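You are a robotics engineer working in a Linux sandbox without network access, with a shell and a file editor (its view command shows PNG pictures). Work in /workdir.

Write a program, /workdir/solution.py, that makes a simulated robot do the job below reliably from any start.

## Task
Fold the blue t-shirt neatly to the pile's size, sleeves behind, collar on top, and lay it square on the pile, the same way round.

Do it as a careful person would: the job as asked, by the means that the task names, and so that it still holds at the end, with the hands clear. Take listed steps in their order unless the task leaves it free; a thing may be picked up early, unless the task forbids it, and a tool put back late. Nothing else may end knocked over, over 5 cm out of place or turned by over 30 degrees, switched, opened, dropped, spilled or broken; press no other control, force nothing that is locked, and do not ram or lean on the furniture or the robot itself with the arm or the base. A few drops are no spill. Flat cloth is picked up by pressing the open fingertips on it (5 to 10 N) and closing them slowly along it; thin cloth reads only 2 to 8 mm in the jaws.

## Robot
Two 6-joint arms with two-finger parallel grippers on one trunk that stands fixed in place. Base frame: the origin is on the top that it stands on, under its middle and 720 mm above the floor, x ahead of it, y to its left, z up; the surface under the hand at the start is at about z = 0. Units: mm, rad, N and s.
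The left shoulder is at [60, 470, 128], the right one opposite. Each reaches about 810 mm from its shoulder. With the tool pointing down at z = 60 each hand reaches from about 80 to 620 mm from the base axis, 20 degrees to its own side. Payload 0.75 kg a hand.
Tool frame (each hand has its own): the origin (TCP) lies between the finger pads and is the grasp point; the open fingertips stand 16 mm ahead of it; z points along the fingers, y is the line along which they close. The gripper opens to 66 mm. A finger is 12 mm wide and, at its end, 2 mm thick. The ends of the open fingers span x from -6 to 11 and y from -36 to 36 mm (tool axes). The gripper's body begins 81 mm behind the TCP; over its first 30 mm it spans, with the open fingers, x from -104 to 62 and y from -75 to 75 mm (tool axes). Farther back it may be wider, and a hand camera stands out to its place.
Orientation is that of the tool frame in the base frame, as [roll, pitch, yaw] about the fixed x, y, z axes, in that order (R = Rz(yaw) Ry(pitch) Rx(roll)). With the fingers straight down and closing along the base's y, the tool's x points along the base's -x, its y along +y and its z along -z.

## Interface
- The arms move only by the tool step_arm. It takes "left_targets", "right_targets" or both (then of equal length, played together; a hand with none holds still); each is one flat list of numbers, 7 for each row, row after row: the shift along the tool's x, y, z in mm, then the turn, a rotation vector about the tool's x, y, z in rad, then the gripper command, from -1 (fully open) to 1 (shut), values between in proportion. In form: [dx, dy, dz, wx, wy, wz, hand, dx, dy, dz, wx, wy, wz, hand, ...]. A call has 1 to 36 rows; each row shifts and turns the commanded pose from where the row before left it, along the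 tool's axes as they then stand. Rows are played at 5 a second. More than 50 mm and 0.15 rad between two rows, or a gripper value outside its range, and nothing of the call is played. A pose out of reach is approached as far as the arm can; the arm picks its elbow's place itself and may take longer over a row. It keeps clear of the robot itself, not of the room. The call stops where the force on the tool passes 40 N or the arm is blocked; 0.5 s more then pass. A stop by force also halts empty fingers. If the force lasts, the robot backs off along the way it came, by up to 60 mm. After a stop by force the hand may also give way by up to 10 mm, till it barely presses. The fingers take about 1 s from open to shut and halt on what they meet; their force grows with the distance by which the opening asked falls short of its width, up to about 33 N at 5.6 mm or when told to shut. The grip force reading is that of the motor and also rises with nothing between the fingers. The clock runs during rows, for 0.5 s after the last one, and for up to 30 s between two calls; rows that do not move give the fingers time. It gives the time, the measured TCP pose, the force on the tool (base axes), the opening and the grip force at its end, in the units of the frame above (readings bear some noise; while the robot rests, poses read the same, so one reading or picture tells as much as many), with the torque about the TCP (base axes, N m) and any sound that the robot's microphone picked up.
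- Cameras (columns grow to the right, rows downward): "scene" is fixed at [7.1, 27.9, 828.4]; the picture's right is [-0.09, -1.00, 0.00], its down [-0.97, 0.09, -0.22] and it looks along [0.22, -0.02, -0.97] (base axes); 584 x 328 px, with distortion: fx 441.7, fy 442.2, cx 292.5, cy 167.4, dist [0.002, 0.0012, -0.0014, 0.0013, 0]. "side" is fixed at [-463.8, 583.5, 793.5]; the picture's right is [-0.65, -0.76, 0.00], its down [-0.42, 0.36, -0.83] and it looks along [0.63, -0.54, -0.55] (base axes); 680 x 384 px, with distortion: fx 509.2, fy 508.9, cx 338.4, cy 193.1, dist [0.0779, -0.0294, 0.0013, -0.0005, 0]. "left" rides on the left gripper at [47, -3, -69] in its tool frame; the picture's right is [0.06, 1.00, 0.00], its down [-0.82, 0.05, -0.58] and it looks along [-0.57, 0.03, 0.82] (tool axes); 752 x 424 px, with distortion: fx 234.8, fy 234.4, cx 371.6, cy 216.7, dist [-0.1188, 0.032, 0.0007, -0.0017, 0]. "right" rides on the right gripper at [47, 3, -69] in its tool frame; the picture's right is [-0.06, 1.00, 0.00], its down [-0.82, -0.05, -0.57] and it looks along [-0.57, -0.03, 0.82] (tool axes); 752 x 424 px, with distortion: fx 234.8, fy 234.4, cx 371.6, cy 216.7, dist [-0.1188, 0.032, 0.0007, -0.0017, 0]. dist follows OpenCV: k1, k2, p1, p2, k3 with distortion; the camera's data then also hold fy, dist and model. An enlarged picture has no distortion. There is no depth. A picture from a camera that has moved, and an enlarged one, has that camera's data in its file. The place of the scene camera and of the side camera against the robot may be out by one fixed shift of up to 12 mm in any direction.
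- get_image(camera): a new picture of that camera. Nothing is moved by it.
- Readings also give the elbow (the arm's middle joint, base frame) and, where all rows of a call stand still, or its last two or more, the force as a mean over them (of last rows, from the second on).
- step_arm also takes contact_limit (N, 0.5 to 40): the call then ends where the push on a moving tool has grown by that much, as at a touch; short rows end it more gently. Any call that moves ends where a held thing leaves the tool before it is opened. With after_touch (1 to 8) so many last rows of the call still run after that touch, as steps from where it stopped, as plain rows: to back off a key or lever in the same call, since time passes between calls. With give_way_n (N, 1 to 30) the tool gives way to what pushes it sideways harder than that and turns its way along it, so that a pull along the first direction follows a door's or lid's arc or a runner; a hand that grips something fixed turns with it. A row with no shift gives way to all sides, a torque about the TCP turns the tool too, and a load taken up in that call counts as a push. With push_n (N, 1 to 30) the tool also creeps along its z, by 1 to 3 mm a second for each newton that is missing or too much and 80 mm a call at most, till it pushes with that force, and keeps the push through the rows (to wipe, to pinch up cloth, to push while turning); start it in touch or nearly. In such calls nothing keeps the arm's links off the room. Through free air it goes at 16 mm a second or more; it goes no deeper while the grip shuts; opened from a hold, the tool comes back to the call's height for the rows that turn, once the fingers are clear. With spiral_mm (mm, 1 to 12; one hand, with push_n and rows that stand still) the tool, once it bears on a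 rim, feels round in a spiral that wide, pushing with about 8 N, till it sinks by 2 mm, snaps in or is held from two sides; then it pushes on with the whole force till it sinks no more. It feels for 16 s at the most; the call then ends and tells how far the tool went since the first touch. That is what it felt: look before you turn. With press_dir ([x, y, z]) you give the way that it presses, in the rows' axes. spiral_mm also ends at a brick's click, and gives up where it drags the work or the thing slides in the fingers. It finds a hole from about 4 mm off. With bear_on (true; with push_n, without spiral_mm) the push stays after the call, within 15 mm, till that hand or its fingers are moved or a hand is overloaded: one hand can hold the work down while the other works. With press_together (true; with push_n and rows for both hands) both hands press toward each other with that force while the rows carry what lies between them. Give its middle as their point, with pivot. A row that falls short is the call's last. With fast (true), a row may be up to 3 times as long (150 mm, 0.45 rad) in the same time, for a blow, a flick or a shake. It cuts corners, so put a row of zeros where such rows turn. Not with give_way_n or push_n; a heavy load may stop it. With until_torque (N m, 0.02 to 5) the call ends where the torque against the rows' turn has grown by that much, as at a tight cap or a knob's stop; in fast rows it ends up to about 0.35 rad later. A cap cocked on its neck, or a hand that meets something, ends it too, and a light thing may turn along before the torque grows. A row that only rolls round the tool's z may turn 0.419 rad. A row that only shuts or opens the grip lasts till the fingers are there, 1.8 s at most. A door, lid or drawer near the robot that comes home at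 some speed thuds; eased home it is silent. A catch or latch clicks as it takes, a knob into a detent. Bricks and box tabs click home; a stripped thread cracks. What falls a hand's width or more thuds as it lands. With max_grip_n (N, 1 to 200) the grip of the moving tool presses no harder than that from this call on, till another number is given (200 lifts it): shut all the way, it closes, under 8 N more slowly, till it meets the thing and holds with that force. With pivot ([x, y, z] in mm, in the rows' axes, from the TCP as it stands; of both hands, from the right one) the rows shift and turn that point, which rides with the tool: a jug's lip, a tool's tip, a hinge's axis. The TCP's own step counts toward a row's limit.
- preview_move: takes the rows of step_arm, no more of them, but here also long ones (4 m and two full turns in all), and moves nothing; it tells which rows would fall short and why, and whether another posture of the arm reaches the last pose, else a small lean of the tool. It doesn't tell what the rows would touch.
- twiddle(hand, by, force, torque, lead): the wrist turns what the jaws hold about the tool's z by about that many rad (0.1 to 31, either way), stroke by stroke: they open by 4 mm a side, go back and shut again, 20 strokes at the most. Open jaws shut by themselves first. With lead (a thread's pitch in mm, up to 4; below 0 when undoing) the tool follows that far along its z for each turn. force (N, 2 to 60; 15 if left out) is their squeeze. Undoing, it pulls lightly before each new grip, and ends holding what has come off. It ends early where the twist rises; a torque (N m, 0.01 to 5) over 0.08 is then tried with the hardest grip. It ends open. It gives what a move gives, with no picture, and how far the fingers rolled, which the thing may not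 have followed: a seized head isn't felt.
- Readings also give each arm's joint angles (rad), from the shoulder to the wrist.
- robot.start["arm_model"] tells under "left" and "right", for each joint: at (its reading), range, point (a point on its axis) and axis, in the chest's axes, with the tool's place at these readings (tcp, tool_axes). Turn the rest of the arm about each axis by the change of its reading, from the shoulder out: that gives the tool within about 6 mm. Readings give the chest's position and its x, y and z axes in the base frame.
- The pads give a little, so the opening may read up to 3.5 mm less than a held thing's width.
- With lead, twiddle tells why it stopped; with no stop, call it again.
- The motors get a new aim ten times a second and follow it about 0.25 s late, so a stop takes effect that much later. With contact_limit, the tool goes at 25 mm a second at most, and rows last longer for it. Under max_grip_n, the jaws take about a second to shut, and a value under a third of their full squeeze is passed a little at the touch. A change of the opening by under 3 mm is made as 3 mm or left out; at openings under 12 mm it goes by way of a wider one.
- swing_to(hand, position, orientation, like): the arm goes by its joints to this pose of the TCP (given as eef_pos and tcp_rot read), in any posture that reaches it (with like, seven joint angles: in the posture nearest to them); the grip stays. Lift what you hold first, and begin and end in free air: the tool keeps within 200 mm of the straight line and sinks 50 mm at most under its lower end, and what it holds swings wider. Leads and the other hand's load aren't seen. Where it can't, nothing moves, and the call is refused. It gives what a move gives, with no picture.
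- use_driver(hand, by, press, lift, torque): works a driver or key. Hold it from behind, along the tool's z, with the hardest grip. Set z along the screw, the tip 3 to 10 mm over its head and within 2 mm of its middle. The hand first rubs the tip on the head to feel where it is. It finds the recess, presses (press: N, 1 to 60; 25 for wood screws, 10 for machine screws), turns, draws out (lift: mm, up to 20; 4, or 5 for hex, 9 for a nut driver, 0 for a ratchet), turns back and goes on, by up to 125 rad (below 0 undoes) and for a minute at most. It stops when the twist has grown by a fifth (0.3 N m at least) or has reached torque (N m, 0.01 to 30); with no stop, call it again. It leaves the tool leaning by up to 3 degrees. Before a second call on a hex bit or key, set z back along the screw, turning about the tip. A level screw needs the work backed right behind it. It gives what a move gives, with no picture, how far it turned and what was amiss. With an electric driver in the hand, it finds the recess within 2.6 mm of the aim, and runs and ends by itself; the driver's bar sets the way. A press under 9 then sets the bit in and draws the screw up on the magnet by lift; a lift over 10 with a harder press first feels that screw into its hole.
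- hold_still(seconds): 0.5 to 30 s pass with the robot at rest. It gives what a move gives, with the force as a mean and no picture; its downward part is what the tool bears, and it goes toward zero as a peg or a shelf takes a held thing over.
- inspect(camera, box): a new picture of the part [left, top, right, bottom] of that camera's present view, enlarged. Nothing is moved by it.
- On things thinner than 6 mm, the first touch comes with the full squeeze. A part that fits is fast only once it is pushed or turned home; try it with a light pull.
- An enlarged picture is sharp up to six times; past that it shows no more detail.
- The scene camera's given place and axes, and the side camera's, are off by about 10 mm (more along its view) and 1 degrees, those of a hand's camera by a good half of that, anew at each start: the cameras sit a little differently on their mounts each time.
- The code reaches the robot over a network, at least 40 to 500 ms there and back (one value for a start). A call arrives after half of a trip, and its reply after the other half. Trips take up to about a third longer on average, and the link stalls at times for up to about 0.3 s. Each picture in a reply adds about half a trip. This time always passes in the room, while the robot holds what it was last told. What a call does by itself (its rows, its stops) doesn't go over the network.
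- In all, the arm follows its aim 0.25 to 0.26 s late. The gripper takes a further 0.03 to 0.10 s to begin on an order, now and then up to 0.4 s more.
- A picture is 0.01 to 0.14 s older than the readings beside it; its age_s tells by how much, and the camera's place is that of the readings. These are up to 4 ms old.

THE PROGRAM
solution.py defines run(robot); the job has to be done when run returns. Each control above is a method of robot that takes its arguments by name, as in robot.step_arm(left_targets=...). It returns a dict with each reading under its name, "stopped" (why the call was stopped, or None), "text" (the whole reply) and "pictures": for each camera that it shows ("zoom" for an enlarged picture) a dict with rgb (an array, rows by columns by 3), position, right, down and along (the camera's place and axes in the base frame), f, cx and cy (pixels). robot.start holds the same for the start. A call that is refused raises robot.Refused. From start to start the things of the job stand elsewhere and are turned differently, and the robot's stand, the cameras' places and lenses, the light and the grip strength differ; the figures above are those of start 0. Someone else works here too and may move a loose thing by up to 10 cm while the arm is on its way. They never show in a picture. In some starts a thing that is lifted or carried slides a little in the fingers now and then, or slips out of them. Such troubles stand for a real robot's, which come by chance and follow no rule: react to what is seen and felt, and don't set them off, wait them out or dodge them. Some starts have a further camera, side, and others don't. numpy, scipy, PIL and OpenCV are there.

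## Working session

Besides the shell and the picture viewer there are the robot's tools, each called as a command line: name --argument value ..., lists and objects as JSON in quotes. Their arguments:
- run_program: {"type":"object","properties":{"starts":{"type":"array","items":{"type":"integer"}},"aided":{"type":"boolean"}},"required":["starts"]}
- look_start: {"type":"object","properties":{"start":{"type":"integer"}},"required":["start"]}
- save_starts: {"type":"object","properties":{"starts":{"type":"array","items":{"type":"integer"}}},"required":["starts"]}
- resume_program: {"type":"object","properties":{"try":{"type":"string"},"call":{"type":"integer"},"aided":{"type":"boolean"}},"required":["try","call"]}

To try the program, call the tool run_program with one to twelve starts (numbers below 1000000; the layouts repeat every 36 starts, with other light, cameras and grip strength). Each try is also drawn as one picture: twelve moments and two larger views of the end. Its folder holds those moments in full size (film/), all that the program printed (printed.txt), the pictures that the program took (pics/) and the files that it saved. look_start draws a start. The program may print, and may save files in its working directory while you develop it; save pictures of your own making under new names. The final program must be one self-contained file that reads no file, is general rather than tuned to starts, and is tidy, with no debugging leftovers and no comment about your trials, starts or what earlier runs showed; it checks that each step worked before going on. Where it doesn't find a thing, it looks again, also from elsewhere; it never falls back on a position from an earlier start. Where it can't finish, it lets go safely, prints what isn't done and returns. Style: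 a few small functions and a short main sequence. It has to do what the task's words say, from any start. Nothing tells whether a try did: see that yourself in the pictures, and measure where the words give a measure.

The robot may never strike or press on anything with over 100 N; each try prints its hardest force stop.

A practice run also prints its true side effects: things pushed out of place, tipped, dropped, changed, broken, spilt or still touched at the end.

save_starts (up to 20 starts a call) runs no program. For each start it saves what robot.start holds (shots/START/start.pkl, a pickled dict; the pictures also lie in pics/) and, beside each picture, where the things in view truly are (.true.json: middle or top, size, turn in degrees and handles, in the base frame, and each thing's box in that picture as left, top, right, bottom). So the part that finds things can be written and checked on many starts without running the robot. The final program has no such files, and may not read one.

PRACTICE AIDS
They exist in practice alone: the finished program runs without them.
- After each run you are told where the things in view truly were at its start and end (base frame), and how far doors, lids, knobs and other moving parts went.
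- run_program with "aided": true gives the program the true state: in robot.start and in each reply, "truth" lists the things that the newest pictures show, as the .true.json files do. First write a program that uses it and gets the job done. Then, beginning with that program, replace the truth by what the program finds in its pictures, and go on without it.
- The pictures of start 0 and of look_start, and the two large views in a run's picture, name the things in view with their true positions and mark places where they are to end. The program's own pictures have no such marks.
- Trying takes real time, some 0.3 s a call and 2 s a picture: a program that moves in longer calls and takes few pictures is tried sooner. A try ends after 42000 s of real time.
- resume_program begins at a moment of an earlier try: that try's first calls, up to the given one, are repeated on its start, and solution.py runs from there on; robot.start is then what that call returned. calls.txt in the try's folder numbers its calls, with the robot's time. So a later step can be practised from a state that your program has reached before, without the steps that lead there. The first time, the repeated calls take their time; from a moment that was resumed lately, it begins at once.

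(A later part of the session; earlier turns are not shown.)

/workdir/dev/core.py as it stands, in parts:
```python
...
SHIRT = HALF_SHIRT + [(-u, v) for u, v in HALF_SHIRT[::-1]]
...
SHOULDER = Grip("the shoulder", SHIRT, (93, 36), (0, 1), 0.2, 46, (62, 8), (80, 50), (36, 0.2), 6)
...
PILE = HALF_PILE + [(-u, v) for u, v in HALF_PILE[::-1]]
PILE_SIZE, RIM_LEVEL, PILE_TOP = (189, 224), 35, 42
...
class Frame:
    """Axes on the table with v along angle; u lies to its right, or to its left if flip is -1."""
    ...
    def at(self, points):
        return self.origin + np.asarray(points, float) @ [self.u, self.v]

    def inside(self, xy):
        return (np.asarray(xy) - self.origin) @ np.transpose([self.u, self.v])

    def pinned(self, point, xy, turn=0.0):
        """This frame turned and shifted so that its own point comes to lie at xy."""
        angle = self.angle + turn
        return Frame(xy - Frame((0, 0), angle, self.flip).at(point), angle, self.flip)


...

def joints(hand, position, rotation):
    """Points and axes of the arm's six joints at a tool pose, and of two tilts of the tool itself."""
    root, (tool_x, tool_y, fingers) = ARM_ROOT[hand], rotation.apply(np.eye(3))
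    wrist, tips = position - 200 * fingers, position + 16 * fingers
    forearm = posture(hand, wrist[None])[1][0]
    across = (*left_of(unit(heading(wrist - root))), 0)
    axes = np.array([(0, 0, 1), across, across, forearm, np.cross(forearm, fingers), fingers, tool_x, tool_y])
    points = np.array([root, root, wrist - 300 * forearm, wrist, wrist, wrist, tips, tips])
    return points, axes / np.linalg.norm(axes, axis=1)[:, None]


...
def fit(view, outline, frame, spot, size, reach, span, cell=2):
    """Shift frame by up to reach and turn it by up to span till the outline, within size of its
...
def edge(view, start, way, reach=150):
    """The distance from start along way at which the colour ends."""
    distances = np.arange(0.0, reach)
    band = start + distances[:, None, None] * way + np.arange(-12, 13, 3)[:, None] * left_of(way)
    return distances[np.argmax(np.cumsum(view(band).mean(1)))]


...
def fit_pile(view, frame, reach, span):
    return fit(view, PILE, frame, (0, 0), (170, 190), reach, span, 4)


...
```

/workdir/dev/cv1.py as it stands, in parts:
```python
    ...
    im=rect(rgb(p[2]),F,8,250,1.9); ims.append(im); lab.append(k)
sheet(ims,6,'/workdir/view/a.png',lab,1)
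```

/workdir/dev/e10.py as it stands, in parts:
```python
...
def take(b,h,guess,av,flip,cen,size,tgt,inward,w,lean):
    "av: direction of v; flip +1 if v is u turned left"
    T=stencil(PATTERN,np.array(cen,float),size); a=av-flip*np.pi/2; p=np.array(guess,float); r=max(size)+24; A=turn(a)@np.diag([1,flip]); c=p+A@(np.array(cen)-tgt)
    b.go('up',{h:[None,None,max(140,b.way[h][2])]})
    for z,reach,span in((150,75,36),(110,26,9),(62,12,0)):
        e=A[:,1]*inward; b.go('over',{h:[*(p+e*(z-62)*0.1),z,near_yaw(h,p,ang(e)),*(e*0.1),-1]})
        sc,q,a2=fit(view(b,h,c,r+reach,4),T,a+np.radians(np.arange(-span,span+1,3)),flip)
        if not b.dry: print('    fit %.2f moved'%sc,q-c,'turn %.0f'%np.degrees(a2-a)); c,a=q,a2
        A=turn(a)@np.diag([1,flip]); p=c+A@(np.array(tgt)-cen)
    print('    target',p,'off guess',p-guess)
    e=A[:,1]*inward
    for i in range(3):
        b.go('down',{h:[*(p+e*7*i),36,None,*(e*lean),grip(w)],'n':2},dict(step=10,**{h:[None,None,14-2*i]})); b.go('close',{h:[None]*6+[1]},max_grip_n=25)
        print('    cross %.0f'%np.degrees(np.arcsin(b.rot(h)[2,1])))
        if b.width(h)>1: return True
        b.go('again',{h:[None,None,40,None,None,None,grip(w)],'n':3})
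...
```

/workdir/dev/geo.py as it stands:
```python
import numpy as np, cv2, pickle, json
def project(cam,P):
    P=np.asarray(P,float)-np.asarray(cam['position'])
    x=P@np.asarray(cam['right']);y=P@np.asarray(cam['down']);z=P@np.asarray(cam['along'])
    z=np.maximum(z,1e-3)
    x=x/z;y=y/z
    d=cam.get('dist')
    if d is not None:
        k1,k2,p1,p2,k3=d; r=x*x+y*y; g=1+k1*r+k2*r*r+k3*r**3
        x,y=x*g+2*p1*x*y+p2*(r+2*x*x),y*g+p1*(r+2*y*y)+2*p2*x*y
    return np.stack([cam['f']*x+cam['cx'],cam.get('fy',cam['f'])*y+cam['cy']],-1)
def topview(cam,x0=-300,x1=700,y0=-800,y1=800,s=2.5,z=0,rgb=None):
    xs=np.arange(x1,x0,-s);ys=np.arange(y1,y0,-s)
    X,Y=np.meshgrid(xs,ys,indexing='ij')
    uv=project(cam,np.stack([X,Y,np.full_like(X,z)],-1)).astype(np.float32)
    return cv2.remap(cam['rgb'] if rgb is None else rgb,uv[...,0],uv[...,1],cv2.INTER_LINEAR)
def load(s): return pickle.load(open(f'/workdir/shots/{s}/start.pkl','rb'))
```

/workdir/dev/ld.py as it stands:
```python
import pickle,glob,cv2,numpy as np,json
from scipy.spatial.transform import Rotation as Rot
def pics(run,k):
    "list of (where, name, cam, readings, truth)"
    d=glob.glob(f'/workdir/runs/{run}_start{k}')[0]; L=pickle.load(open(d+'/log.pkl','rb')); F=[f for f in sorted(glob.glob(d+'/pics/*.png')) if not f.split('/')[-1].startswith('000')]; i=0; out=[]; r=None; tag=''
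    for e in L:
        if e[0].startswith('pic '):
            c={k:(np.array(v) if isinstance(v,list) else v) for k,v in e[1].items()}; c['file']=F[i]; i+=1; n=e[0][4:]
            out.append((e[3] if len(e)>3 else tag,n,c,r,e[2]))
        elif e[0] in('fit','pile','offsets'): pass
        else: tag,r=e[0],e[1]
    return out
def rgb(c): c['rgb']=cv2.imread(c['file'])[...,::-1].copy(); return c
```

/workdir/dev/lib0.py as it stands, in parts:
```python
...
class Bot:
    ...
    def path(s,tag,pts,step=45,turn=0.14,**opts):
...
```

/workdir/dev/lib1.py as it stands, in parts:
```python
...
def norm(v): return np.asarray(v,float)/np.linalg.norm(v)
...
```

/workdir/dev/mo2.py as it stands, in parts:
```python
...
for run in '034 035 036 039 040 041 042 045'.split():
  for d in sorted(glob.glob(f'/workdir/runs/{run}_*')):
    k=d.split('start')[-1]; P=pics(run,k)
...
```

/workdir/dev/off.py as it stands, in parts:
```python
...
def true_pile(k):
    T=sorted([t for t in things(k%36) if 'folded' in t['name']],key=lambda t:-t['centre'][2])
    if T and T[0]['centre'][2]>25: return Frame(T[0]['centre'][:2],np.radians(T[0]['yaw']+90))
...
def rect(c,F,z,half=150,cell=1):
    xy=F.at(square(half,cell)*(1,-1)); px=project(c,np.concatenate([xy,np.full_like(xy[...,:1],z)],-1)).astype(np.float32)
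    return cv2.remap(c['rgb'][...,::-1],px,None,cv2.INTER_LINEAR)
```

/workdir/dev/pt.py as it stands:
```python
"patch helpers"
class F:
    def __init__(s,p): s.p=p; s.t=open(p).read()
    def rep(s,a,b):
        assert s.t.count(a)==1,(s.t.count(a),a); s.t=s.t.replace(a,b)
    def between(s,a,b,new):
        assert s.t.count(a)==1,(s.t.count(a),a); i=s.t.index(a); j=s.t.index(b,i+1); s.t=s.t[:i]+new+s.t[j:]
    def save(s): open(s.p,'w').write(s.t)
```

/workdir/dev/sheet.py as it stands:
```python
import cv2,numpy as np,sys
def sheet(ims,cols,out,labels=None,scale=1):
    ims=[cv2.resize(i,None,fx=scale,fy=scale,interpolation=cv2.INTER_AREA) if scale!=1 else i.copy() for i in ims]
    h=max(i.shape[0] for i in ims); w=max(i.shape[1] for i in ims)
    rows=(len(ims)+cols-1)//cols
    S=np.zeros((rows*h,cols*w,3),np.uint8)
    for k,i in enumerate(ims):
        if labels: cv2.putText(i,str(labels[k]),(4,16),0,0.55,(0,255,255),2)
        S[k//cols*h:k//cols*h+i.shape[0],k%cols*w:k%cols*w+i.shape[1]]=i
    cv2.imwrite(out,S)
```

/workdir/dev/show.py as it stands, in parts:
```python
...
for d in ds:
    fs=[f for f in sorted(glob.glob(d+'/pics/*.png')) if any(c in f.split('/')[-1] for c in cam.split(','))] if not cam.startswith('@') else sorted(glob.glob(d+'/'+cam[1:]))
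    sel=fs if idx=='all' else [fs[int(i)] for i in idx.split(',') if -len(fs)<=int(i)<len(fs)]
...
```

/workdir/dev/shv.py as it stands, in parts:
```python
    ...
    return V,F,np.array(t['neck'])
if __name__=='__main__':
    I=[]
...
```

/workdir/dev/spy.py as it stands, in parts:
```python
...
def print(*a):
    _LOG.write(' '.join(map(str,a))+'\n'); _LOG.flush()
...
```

View /workdir/runs/046_start400/film.png

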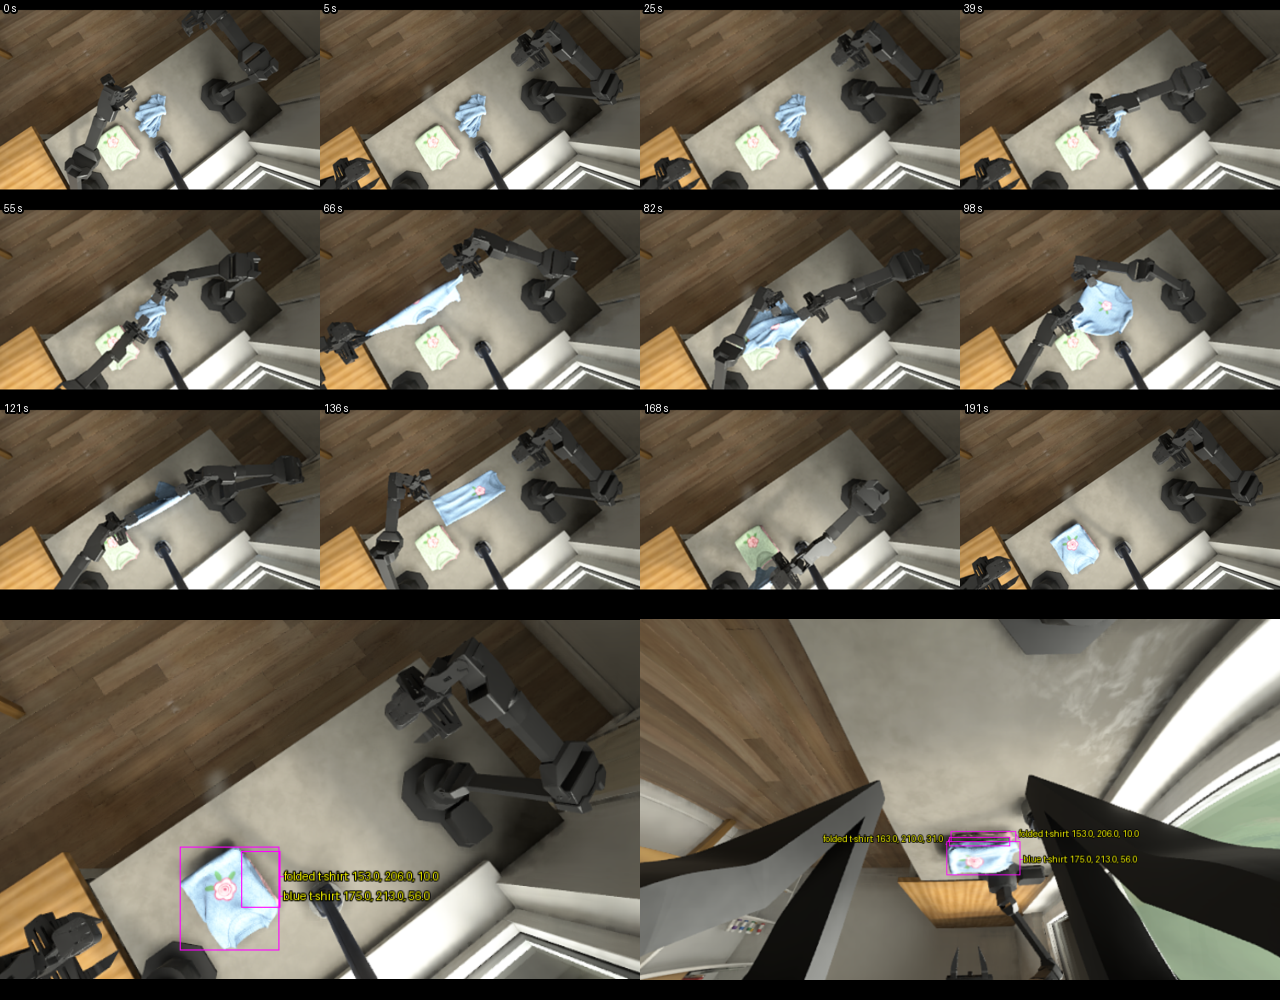

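```bash
cd /workdir/dev; sed -n 1,60p off.py; cat > uv.py <<'EOF'
# uv.py RUN : results of a pure unaided run, from the last overhead picture, in the pile frame seen just before
from off import *
import json, re
from PIL import Image
class PV(View):
    def __init__(s, path, colour, z):
        cam=json.load(open(path[:-4]+'.json')); cam={k:(np.array(v,float) if isinstance(v,list) else v) for k,v in cam.items()}
        cam['rgb']=np.array(Image.open(path).convert('RGB')); s.camera=s.picture=cam; s.z=z; s.name='x'
        s.rgb=cv2.GaussianBlur(cam['rgb'].astype(np.float32),(0,0),.8); s.clear=np.ones(s.rgb.shape[:2],np.uint8)
        # fingers: dark, fixed place in picture
        for side,tip in zip((-1,1),((292,212),(452,212))):
            pass
        s.evidence=np.float32(colour(s)*s.clear)
def result(d):
    P=sorted(glob.glob(d+'/pics/*.png')); last=P[-1]; hand=last.split('_')[-1][:-4]
    same=[p for p in P if p.endswith(hand+'.png')]; J=lambda p: json.load(open(p[:-4]+'.json'))
    n=int(os.path.basename(last)[:3])
    before=[p for p in same if int(os.path.basename(p)[:3])<n-8 and np.linalg.norm(np.subtract(J(p)['position'],J(last)['position']))<25]
    A=PV(before[-1],pale,RIM_LEVEL); c=A.camera; mid=(c['position']+c['along']*(RIM_LEVEL-c['position'][2])/c['along'][2])[:2]
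    F,score=fit_pile(A,Frame(mid,0),130,np.pi); F,score=fit(A,PILE,F,(0,0),(170,190),10,.1,2)
    V=PV(last,blue,55)
    return A,V,F,score
if __name__=='__main__':
    ims=[];lab=[]
    for run in sys.argv[1].split(','):
      for d in sorted(glob.glob(f'/workdir/runs/{run}_*'),key=lambda d:int(d.split('start')[-1])):
        k=d.split('start')[-1]
        if len(sys.argv)>2 and k not in sys.argv[2].split(','): continue
        try: A,V,F,score=result(d)
        except Exception as e: print(k,'no result',repr(e)); continue
        E=np.array([[edge(V,F.at((0,v)),s*F.u) for s in(-1,1)] for v in(-85,-40,0,40,60,78)])
        ends=[max(edge(V,F.at((u,0)),s*F.v) for u in(-55,0,55)) for s in(-1,1)]
        print(run,k.rjust(3),'AB'[int(F.v[0]<0)],'fit %.2f'%score,'widths',E.sum(1).astype(int),'extent',E.max(0).astype(int),int(E.max(0).sum()),'ends',np.int32(ends),int(sum(ends)),open(d+'/printed.txt').read().strip())
        im=rect(V.camera,F,55,160,.8); cv2.rectangle(im,(200-118,200-143),(200+118,200+143),(0,0,255),1); ims.append(im); lab.append(k)
    sheet(ims,4,'/workdir/view/a.png',lab,1)
EOF
python3 uv.py 046
```

```text
"offline helpers: a stand-in for Arms that serves saved pictures"
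import json,pickle,glob,time,sys
exec(open('/workdir/dev/core.py').read())
from ld import pics,rgb
from geo import load
from sheet import sheet
np.set_printoptions(suppress=True,precision=1,linewidth=200)
class Still(Arms):
    "serves saved pictures: s.view(p,colour,z)"
    def __init__(s): s.robot=s; s.offsets={h:np.zeros(8) for h in HANDS}; s.mounts={h:np.zeros(3) for h in HANDS}; s.greys={h:0 for h in HANDS}
    def get_image(s,camera): return {'pictures':{camera:s.cam}}
    def view(s,p,colour,z): s.cam=rgb(p[2]); s.readings=p[3]; return View(s,p[1],colour,z)
def things(k): return json.load(open(f'/workdir/shots/{k}/pics/000_scene.true.json'))['things']
def true_heap(k):
    t=[t for t in things(k) if 'blue' in t['name']][0]; A,B=np.array(t['own_corners'][2:])[:,:2]; return Frame(A,heading(B-A)+np.pi/2)
def true_pile(k):
    T=sorted([t for t in things(k%36) if 'folded' in t['name']],key=lambda t:-t['centre'][2])
    if T and T[0]['centre'][2]>25: return Frame(T[0]['centre'][:2],np.radians(T[0]['yaw']+90))
def pile_of(P):
    for p in P:
        T=sorted([t for t in p[4] or [] if 'folded' in t['name']],key=lambda t:-t['centre'][2])
        if T and T[0]['centre'][2]>25: return Frame(T[0]['centre'][:2],np.radians(T[0]['yaw']+90))
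def rect(c,F,z,half=150,cell=1):
    xy=F.at(square(half,cell)*(1,-1)); px=project(c,np.concatenate([xy,np.full_like(xy[...,:1],z)],-1)).astype(np.float32)
    return cv2.remap(c['rgb'][...,::-1],px,None,cv2.INTER_LINEAR)
400 no result NameError("name 'os' is not defined")
401 no result NameError("name 'os' is not defined")
402 no result NameError("name 'os' is not defined")
403 no result NameError("name 'os' is not defined")
404 no result NameError("name 'os' is not defined")
405 no result NameError("name 'os' is not defined")
406 no result NameError("name 'os' is not defined")
407 no result NameError("name 'os' is not defined")
408 no result NameError("name 'os' is not defined")
409 no result NameError("name 'os' is not defined")
410 no result NameError("name 'os' is not defined")
411 no result NameError("name 'os' is not defined")Traceback (most recent call last):
  File "/workdir/dev/uv.py", line 35, in <module>
    sheet(ims,4,'/workdir/view/a.png',lab,1)
    ~~~~~^^^^^^^^^^^^^^^^^^^^^^^^^^^^^^^^^^^
  File "/workdir/dev/sheet.py", line 4, in sheet
    h=max(i.shape[0] for i in ims); w=max(i.shape[1] for i in ims)
ValueError: max() iterable argument is empty
```

```bash
cd /workdir/dev; sed -i 's/^import json, re/import json, re, os/' uv.py; python3 uv.py 046
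```

```text
046 400 B fit 0.65 widths [185 181 182 181 181 175] extent [92 99] 191 ends [119 110] 229 
046 401 B fit 0.71 widths [189 206 211 208 217 215] extent [119  99] 218 ends [124 121] 245 
046 402 A fit 0.72 widths [168 179 196 194 192 187] extent [100 102] 202 ends [125 109] 234 
046 403 A fit 0.69 widths [166 176 187 190 189 185] extent [93 98] 191 ends [122 113] 235 
046 404 A fit 0.63 widths [173 177 188 194 195 193] extent [101  94] 195 ends [119 112] 231 
046 405 B fit 0.73 widths [173 179 187 191 190 185] extent [ 90 101] 191 ends [116 111] 227 
046 406 B fit 0.75 widths [166 182 196 209 199 191] extent [ 97 112] 209 ends [118 102] 220 
046 407 B fit 0.33 widths [0 0 0 0 0 0] extent [0 0] 0 ends [0 0] 0 
046 408 B fit 0.37 widths [192 183 173   0   0   0] extent [107  95] 202 ends [149  36] 185 
046 409 A fit 0.61 widths [166 178 190 193 192 184] extent [ 89 104] 193 ends [115 112] 227 
046 410 A fit 0.67 widths [168 177 188 195 188 179] extent [ 88 107] 195 ends [121 104] 225 
046 411 A fit 0.73 widths [170 173 180 189 188 186] extent [94 95] 189 ends [119 118] 237 
```

View /workdir/view/a.png

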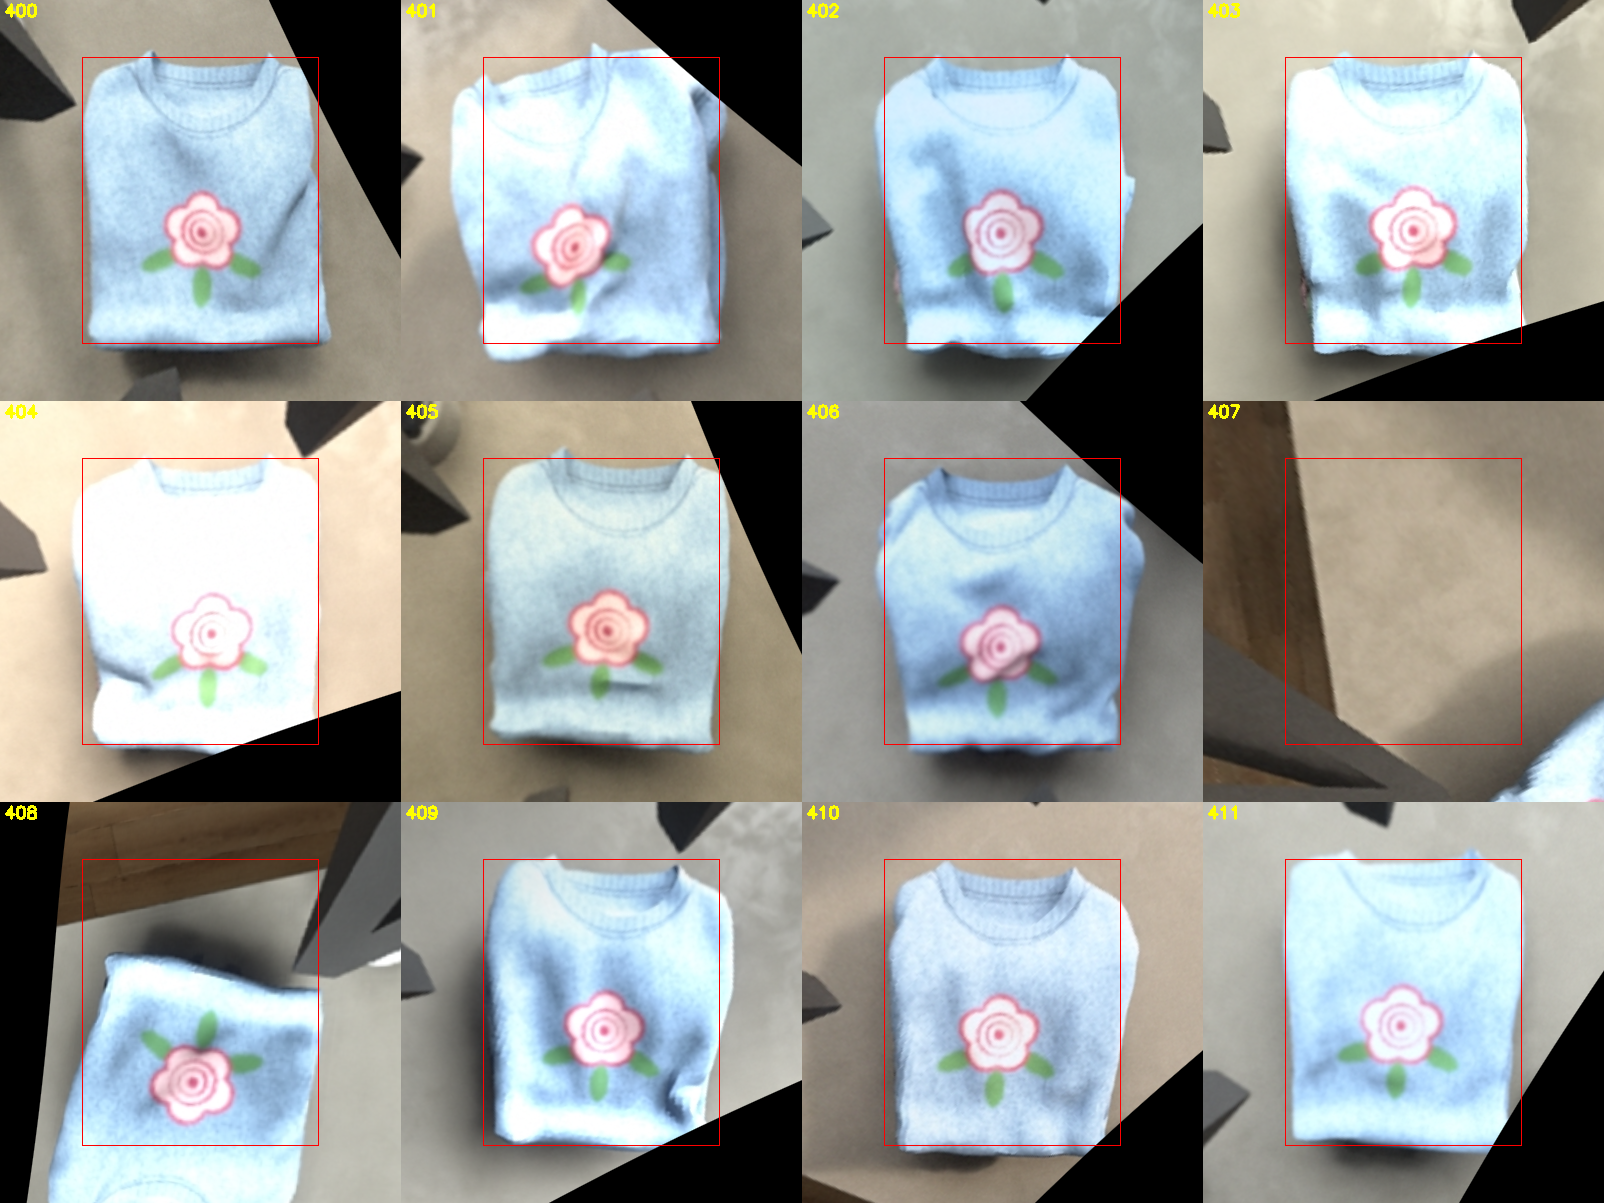

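```bash
cd /workdir/dev; python3 - <<'EOF'
from pt import F
f=F('uv.py')
f.rep("""        # fingers: dark, fixed place in picture
        for side,tip in zip((-1,1),((292,212),(452,212))):
            pass
""","""        s.clear=np.uint8(~binary_dilation(s.rgb.max(2)<75,iterations=6))
""")
f.rep("mid=(c['position']+c['along']*(RIM_LEVEL-c['position'][2])/c['along'][2])[:2]","mid=true_pile(int(d.split('start')[-1])).origin")
f.rep("F,score=fit_pile(A,Frame(mid,0),130,np.pi)","F,score=fit_pile(A,true_pile(int(d.split('start')[-1])),70,.3)")
f.save()
EOF
python3 uv.py 046; cat ../runs/046_start401/calls.txt | cut -c1-150 | sed -n 50,150p; ls ../runs/046_start401/pics/*.png | xargs -n1 basename | tr '\n' ' '
```

```text
046 400 B fit 0.67 widths [185 182 181 181 180 178] extent [94 95] 189 ends [116 117] 233 
046 401 B fit 0.69 widths [190 206 210 209 216 215] extent [118 100] 218 ends [123 119] 242 
046 402 A fit 0.66 widths [168 179 196 194 192 185] extent [101 102] 203 ends [124 109] 233 
046 403 A fit 0.67 widths [166 178 186 191 188 185] extent [93 98] 191 ends [121 111] 232 
046 404 A fit 0.65 widths [175 175 187 195 196 193] extent [99 98] 197 ends [120 109] 229 
046 405 B fit 0.70 widths [173 179 187 190 190 185] extent [ 89 102] 191 ends [115 114] 229 
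046 406 B fit 0.68 widths [167 181 197 208 200 191] extent [ 97 111] 208 ends [117 103] 220 
046 407 B fit 0.63 widths [179 185 195 207 202 188] extent [ 97 110] 207 ends [119 107] 226 
046 408 A fit 0.65 widths [174 181 187 191 189 189] extent [93 98] 191 ends [113 116] 229 
046 409 A fit 0.58 widths [163 173 185 194 192 185] extent [ 88 106] 194 ends [113 112] 225 
046 410 A fit 0.66 widths [167 176 187 195 191 182] extent [ 89 106] 195 ends [116 110] 226 
046 411 A fit 0.71 widths [170 174 181 188 189 187] extent [91 98] 189 ends [121 117] 238 
50 72.1 s step_arm
51 73.2 s step_arm
52 74.4 s step_arm
53 78.4 s step_arm
54 78.5 s get_image
55 79.7 s step_arm
56 79.8 s get_image
57 80.8 s step_arm
58 80.8 s get_image
59 82.1 s step_arm
60 83.5 s step_arm
61 90.5 s step_arm
62 91.5 s step_arm
63 96.9 s step_arm
64 101.5 s step_arm
65 102.3 s step_arm
66 103.9 s step_arm
67 105.1 s step_arm
68 105.9 s step_arm
69 108.7 s step_arm
70 108.7 s get_image
71 109.8 s step_arm
72 109.9 s get_image
73 110.9 s step_arm
74 111.0 s get_image
75 112.3 s step_arm
76 113.7 s step_arm
77 117.2 s step_arm
78 120.8 s step_arm
79 123.1 s step_arm
80 125.1 s step_arm
81 125.2 s get_image
82 125.3 s get_image
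83 128.0 s step_arm
84 129.6 s step_arm
85 130.4 s step_arm
86 132.4 s step_arm
87 133.8 s step_arm
88 135.6 s step_arm
89 135.7 s get_image
90 136.9 s step_arm
91 137.0 s get_image
92 138.3 s step_arm
93 139.7 s step_arm
94 141.5 s step_arm
95 141.5 s get_image
96 142.8 s step_arm
97 142.9 s get_image
98 144.9 s step_arm
99 145.0 s get_image
100 146.5 s step_arm
101 150.1 s step_arm
102 151.7 s step_arm
103 151.7 s get_image
104 153.4 s step_arm
105 157.6 s step_arm
106 158.8 s step_arm
107 160.2 s step_arm
108 163.8 s step_arm
109 164.8 s step_arm
110 172.6 s step_arm
111 173.6 s step_arm
112 174.8 s step_arm
113 176.0 s step_arm
114 177.3 s step_arm
115 179.1 s step_arm
116 180.3 s step_arm
117 181.5 s step_arm
118 182.3 s step_arm
119 184.1 s step_arm
120 185.3 s step_arm
121 186.1 s step_arm
122 189.1 s step_arm
123 190.7 s step_arm
124 190.7 s get_image
125 192.4 s step_arm
000_left.png 000_right.png 000_scene.png 000_side.png 002_left.png 003_scene.png 004_right.png 005_scene.png 007_left.png 009_left.png 012_left.png 014_left.png 017_left.png 019_left.png 023_right.png 026_right.png 028_right.png 030_right.png 033_right.png 035_scene.png 037_left.png 039_left.png 042_left.png 044_right.png 046_right.png 048_right.png 065_left.png 067_left.png 069_left.png 086_right.png 088_right.png 090_right.png 099_right.png 100_left.png 108_right.png 110_right.png 115_left.png 117_left.png 119_left.png 124_left.png 148_left.png 
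```

View /workdir/runs/046_start401/film.png

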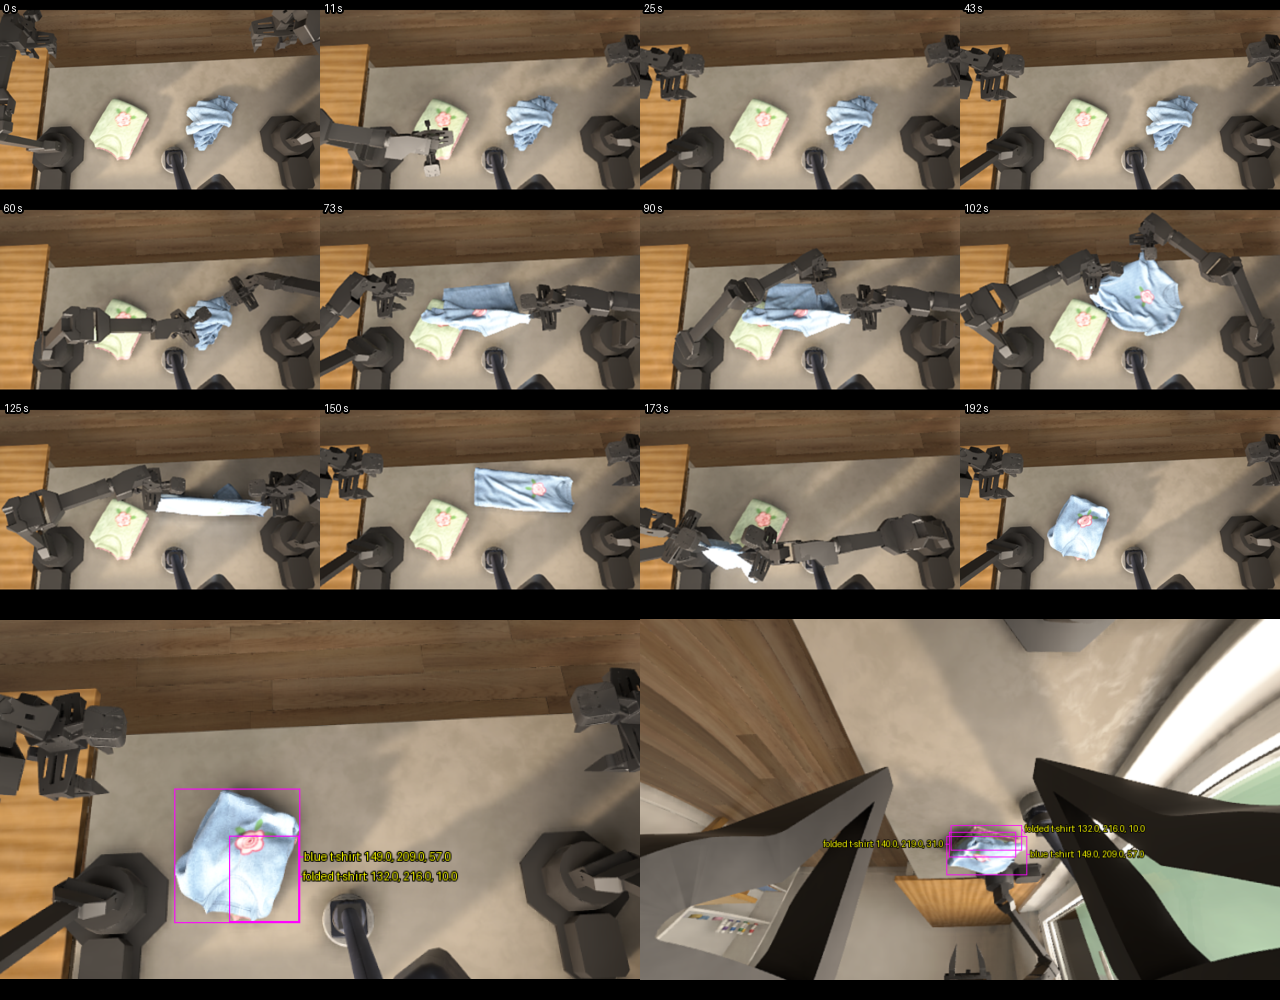

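```bash
cd /workdir/dev; cat > mp.py <<'EOF'
# mp.py RUN START names... : montage of raw pictures
import sys,cv2,glob
from sheet import sheet
run,k=sys.argv[1:3]; d=f'/workdir/runs/{run}_start{k}/pics/'
P=[glob.glob(d+n.zfill(3)+'_*.png')[0] for n in sys.argv[3:]]
sheet([cv2.imread(p) for p in P],2,'/workdir/view/a.png',[p.split('/')[-1] for p in P],1)
EOF
python3 mp.py 046 401 86 88 90 99 108 110
```

```text
(no output)
```

View /workdir/view/a.png

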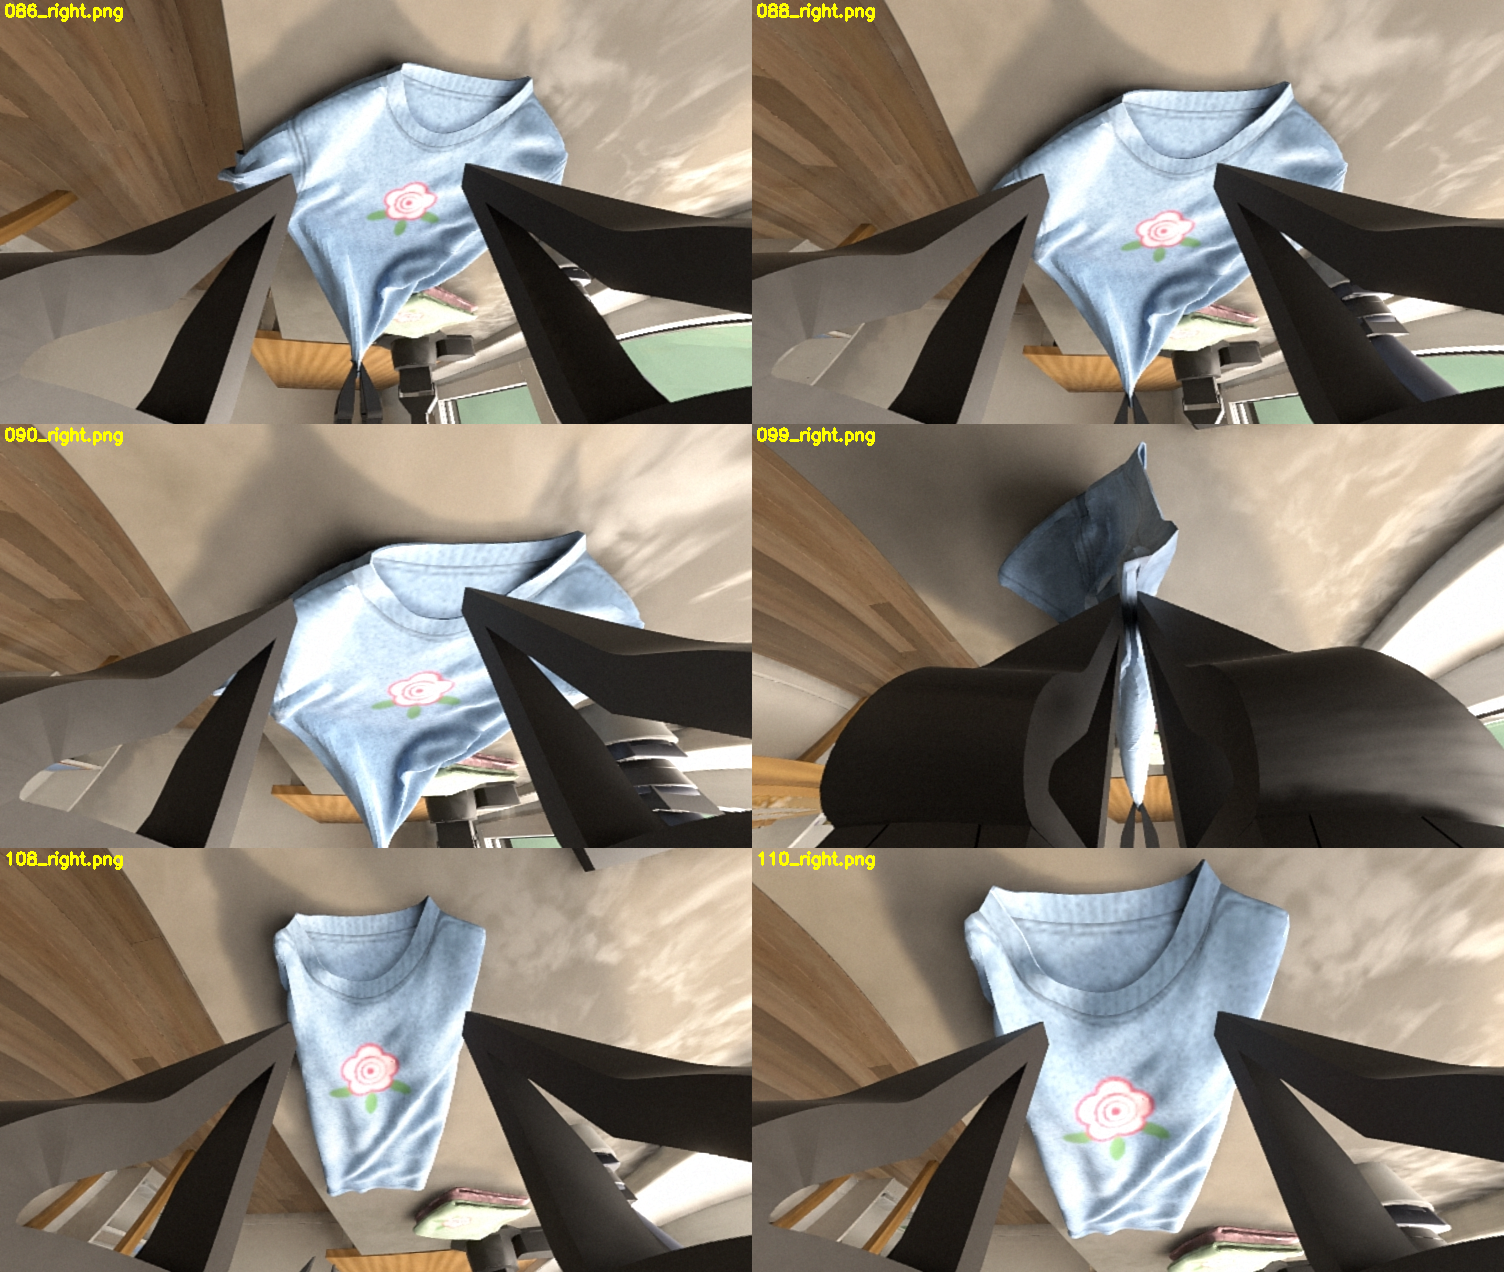

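```bash
cd /workdir/dev; python3 mp.py 046 400 84 86 88 97 106 108
```

```text
(no output)
```

View /workdir/view/a.png

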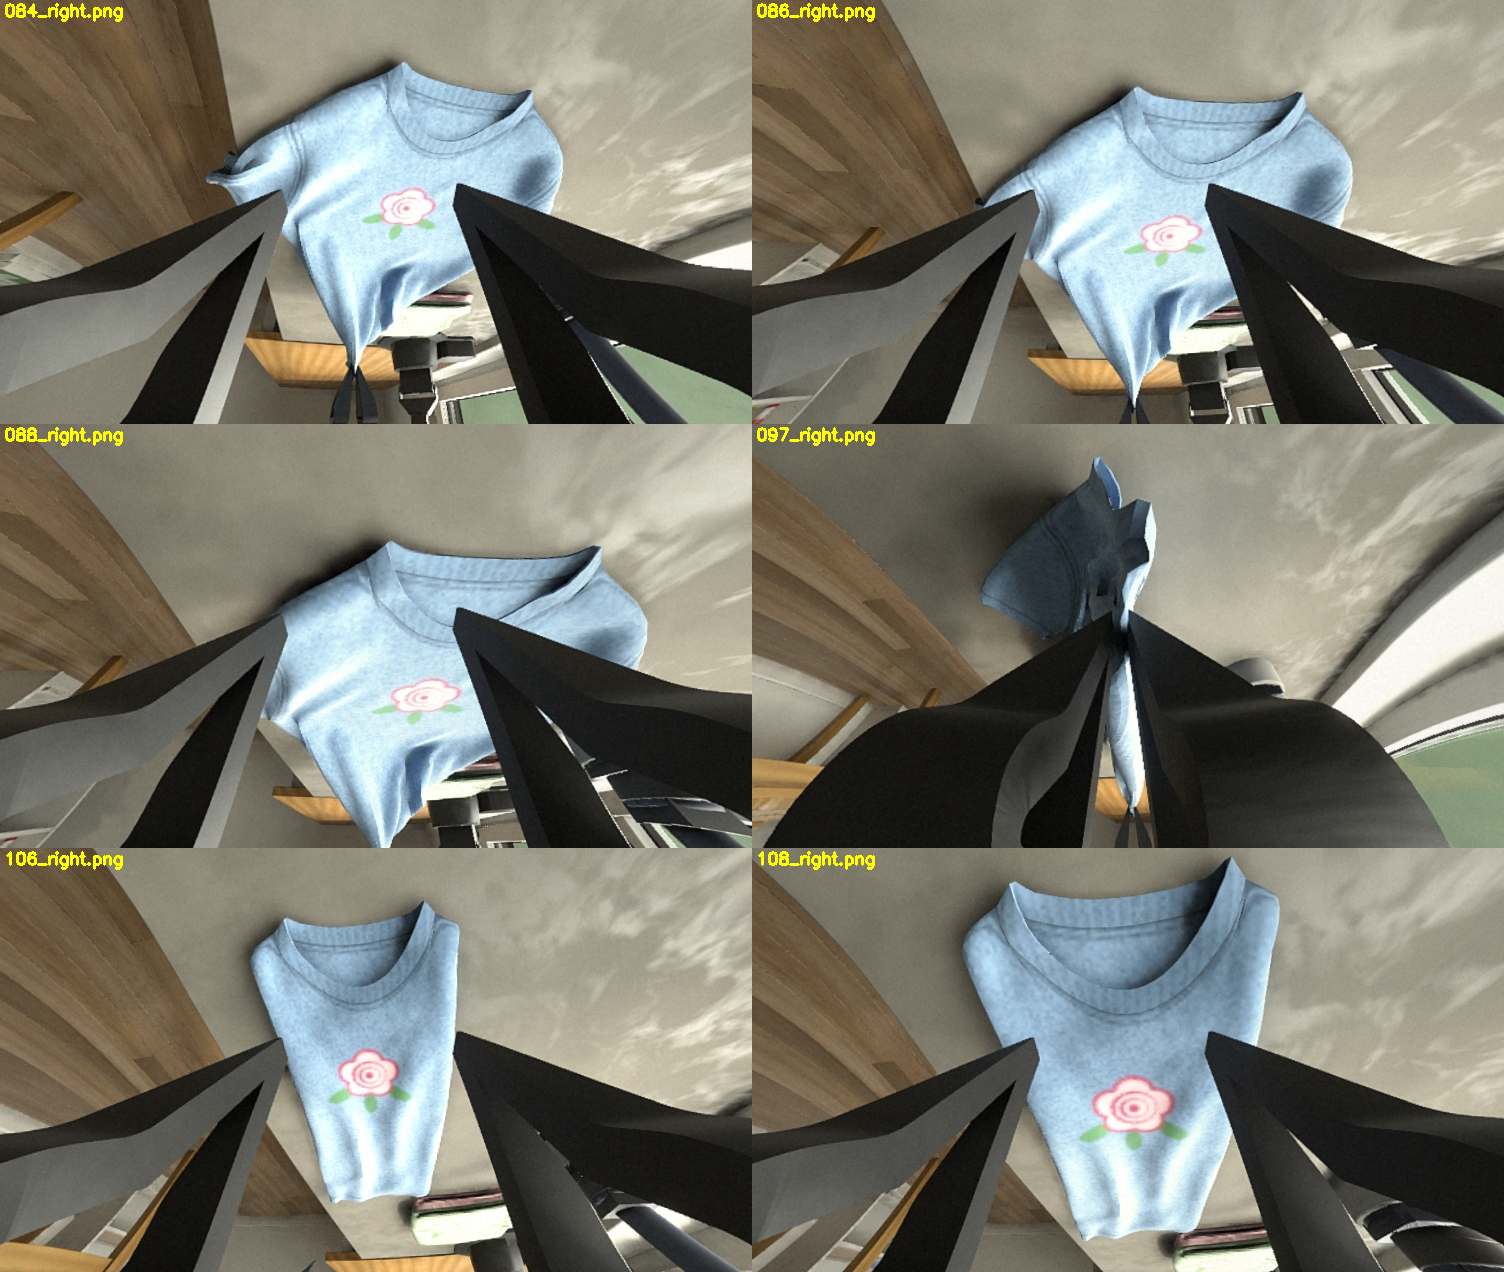

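```bash
cd /workdir/dev; cat shv.py; cat > us.py <<'EOF'
# us.py RUN START... : shoulder fits of a pure run, redone with the cameras as read
from uv import *
def shoulder_pics(d):
    P=sorted(glob.glob(d+'/pics/*.png')); H=[p.split('_')[-1][:-4] for p in P]
    i=[i for i in range(len(H)-4) if H[i:i+5]==['right']*4+['left']][-1]
    return P[i:i+3]
if __name__=='__main__':
    run=sys.argv[1]; ims=[];lab=[]
    for k in sys.argv[2:]:
        d=f'/workdir/runs/{run}_start{k}'; way=1 if true_pile(int(k)).origin[1]>0 else -1; y=-200 if way>0 else 0
        F=Frame((0,0),1.6+.25*way,way).pinned(SHOULDER.point,(282+74*way,y+50-4*way))
        for p,doubt in zip(shoulder_pics(d),(SHOULDER.doubt,(26,.15),(12,0))):
            V=PV(p,blue,6); F,s=fit(V,SHIRT,F,SHOULDER.spot,SHOULDER.size,*doubt)
            G=Frame(F.at((40,40)),F.angle+np.pi,-F.flip); im=rect(V.camera,G,6,130,.65)
            pts=G.inside(F.at(SHIRT))*(1,-1)/.65+200; cv2.polylines(im,[np.int32(pts)],True,(0,0,255),1)
            cv2.circle(im,tuple(np.int32(G.inside(F.at(SHOULDER.point))*(1,-1)/.65+200).tolist()),4,(0,0,255),-1)
            ims.append(im); lab.append(f'{k} {s:.2f} a{F.angle:.2f}')
    sheet(ims,3,'/workdir/view/a.png',lab,1)
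EOF
python3 us.py 046 401 400 405
```

```text
from off import *
# the three shoulder views with the fitted outline and the true neck
def shoulder(run,k):
    d=f'/workdir/runs/{run}_start{k}'; L=pickle.load(open(d+'/log.pkl','rb')); P=pics(run,k); S=Still(); S.offsets=[e[1] for e in L if e[0]=='offsets'][0]
    iF=[i for i,p in enumerate(P) if 'fold_sides' in p[0]][0]; idx=[i for i in range(iF) if 'home_in' in P[i][0] and P[i][1]=='right'][-3:]
    for p in P[:idx[0]]:
        if p[1]=='right': S.view(p,lambda v:0,6)
    V=[S.view(P[i],blue,6) for i in idx]
    jF=[i for i,e in enumerate(L) if e[0].startswith('fold_sides')][0]; F=[Frame(*e[1:4]) for e in L[:jF] if e[0]=='fit'][-3:]
    t=[x for x in P[idx[-1]][4] if 'blue' in x['name']][-1]
    return V,F,np.array(t['neck'])
if __name__=='__main__':
    I=[]
    for a in sys.argv[1:]:
        V,F,n=shoulder(*a.split(':')); G=Frame(F[-1].at((50,30)),F[-1].angle,F[-1].flip)
        for v,f in list(zip(V,F))[::2]:
            im=rect(v.camera,G,6,130,.65).copy(); px=lambda xy:np.int32((G.inside(xy)*(1,-1)+130)/.65)
            cv2.polylines(im,[px(f.at(SHIRT))],True,(0,0,255),1); cv2.circle(im,tuple(px(n[:2]).tolist()),3,(0,255,0),-1); cv2.circle(im,tuple(px(f.at(SHOULDER.point)).tolist()),3,(0,0,255),-1)
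            im=im[::-1].copy(); cv2.putText(im,a,(3,16),0,.6,(0,255,255),2); I.append(im)
    h=len(I)//4+(len(I)%4>0); I+=[I[0]*0]*(4*h-len(I)); cv2.imwrite('../view/a.png',np.vstack([np.hstack(I[4*i:4*i+4]) for i in range(h)]))
```

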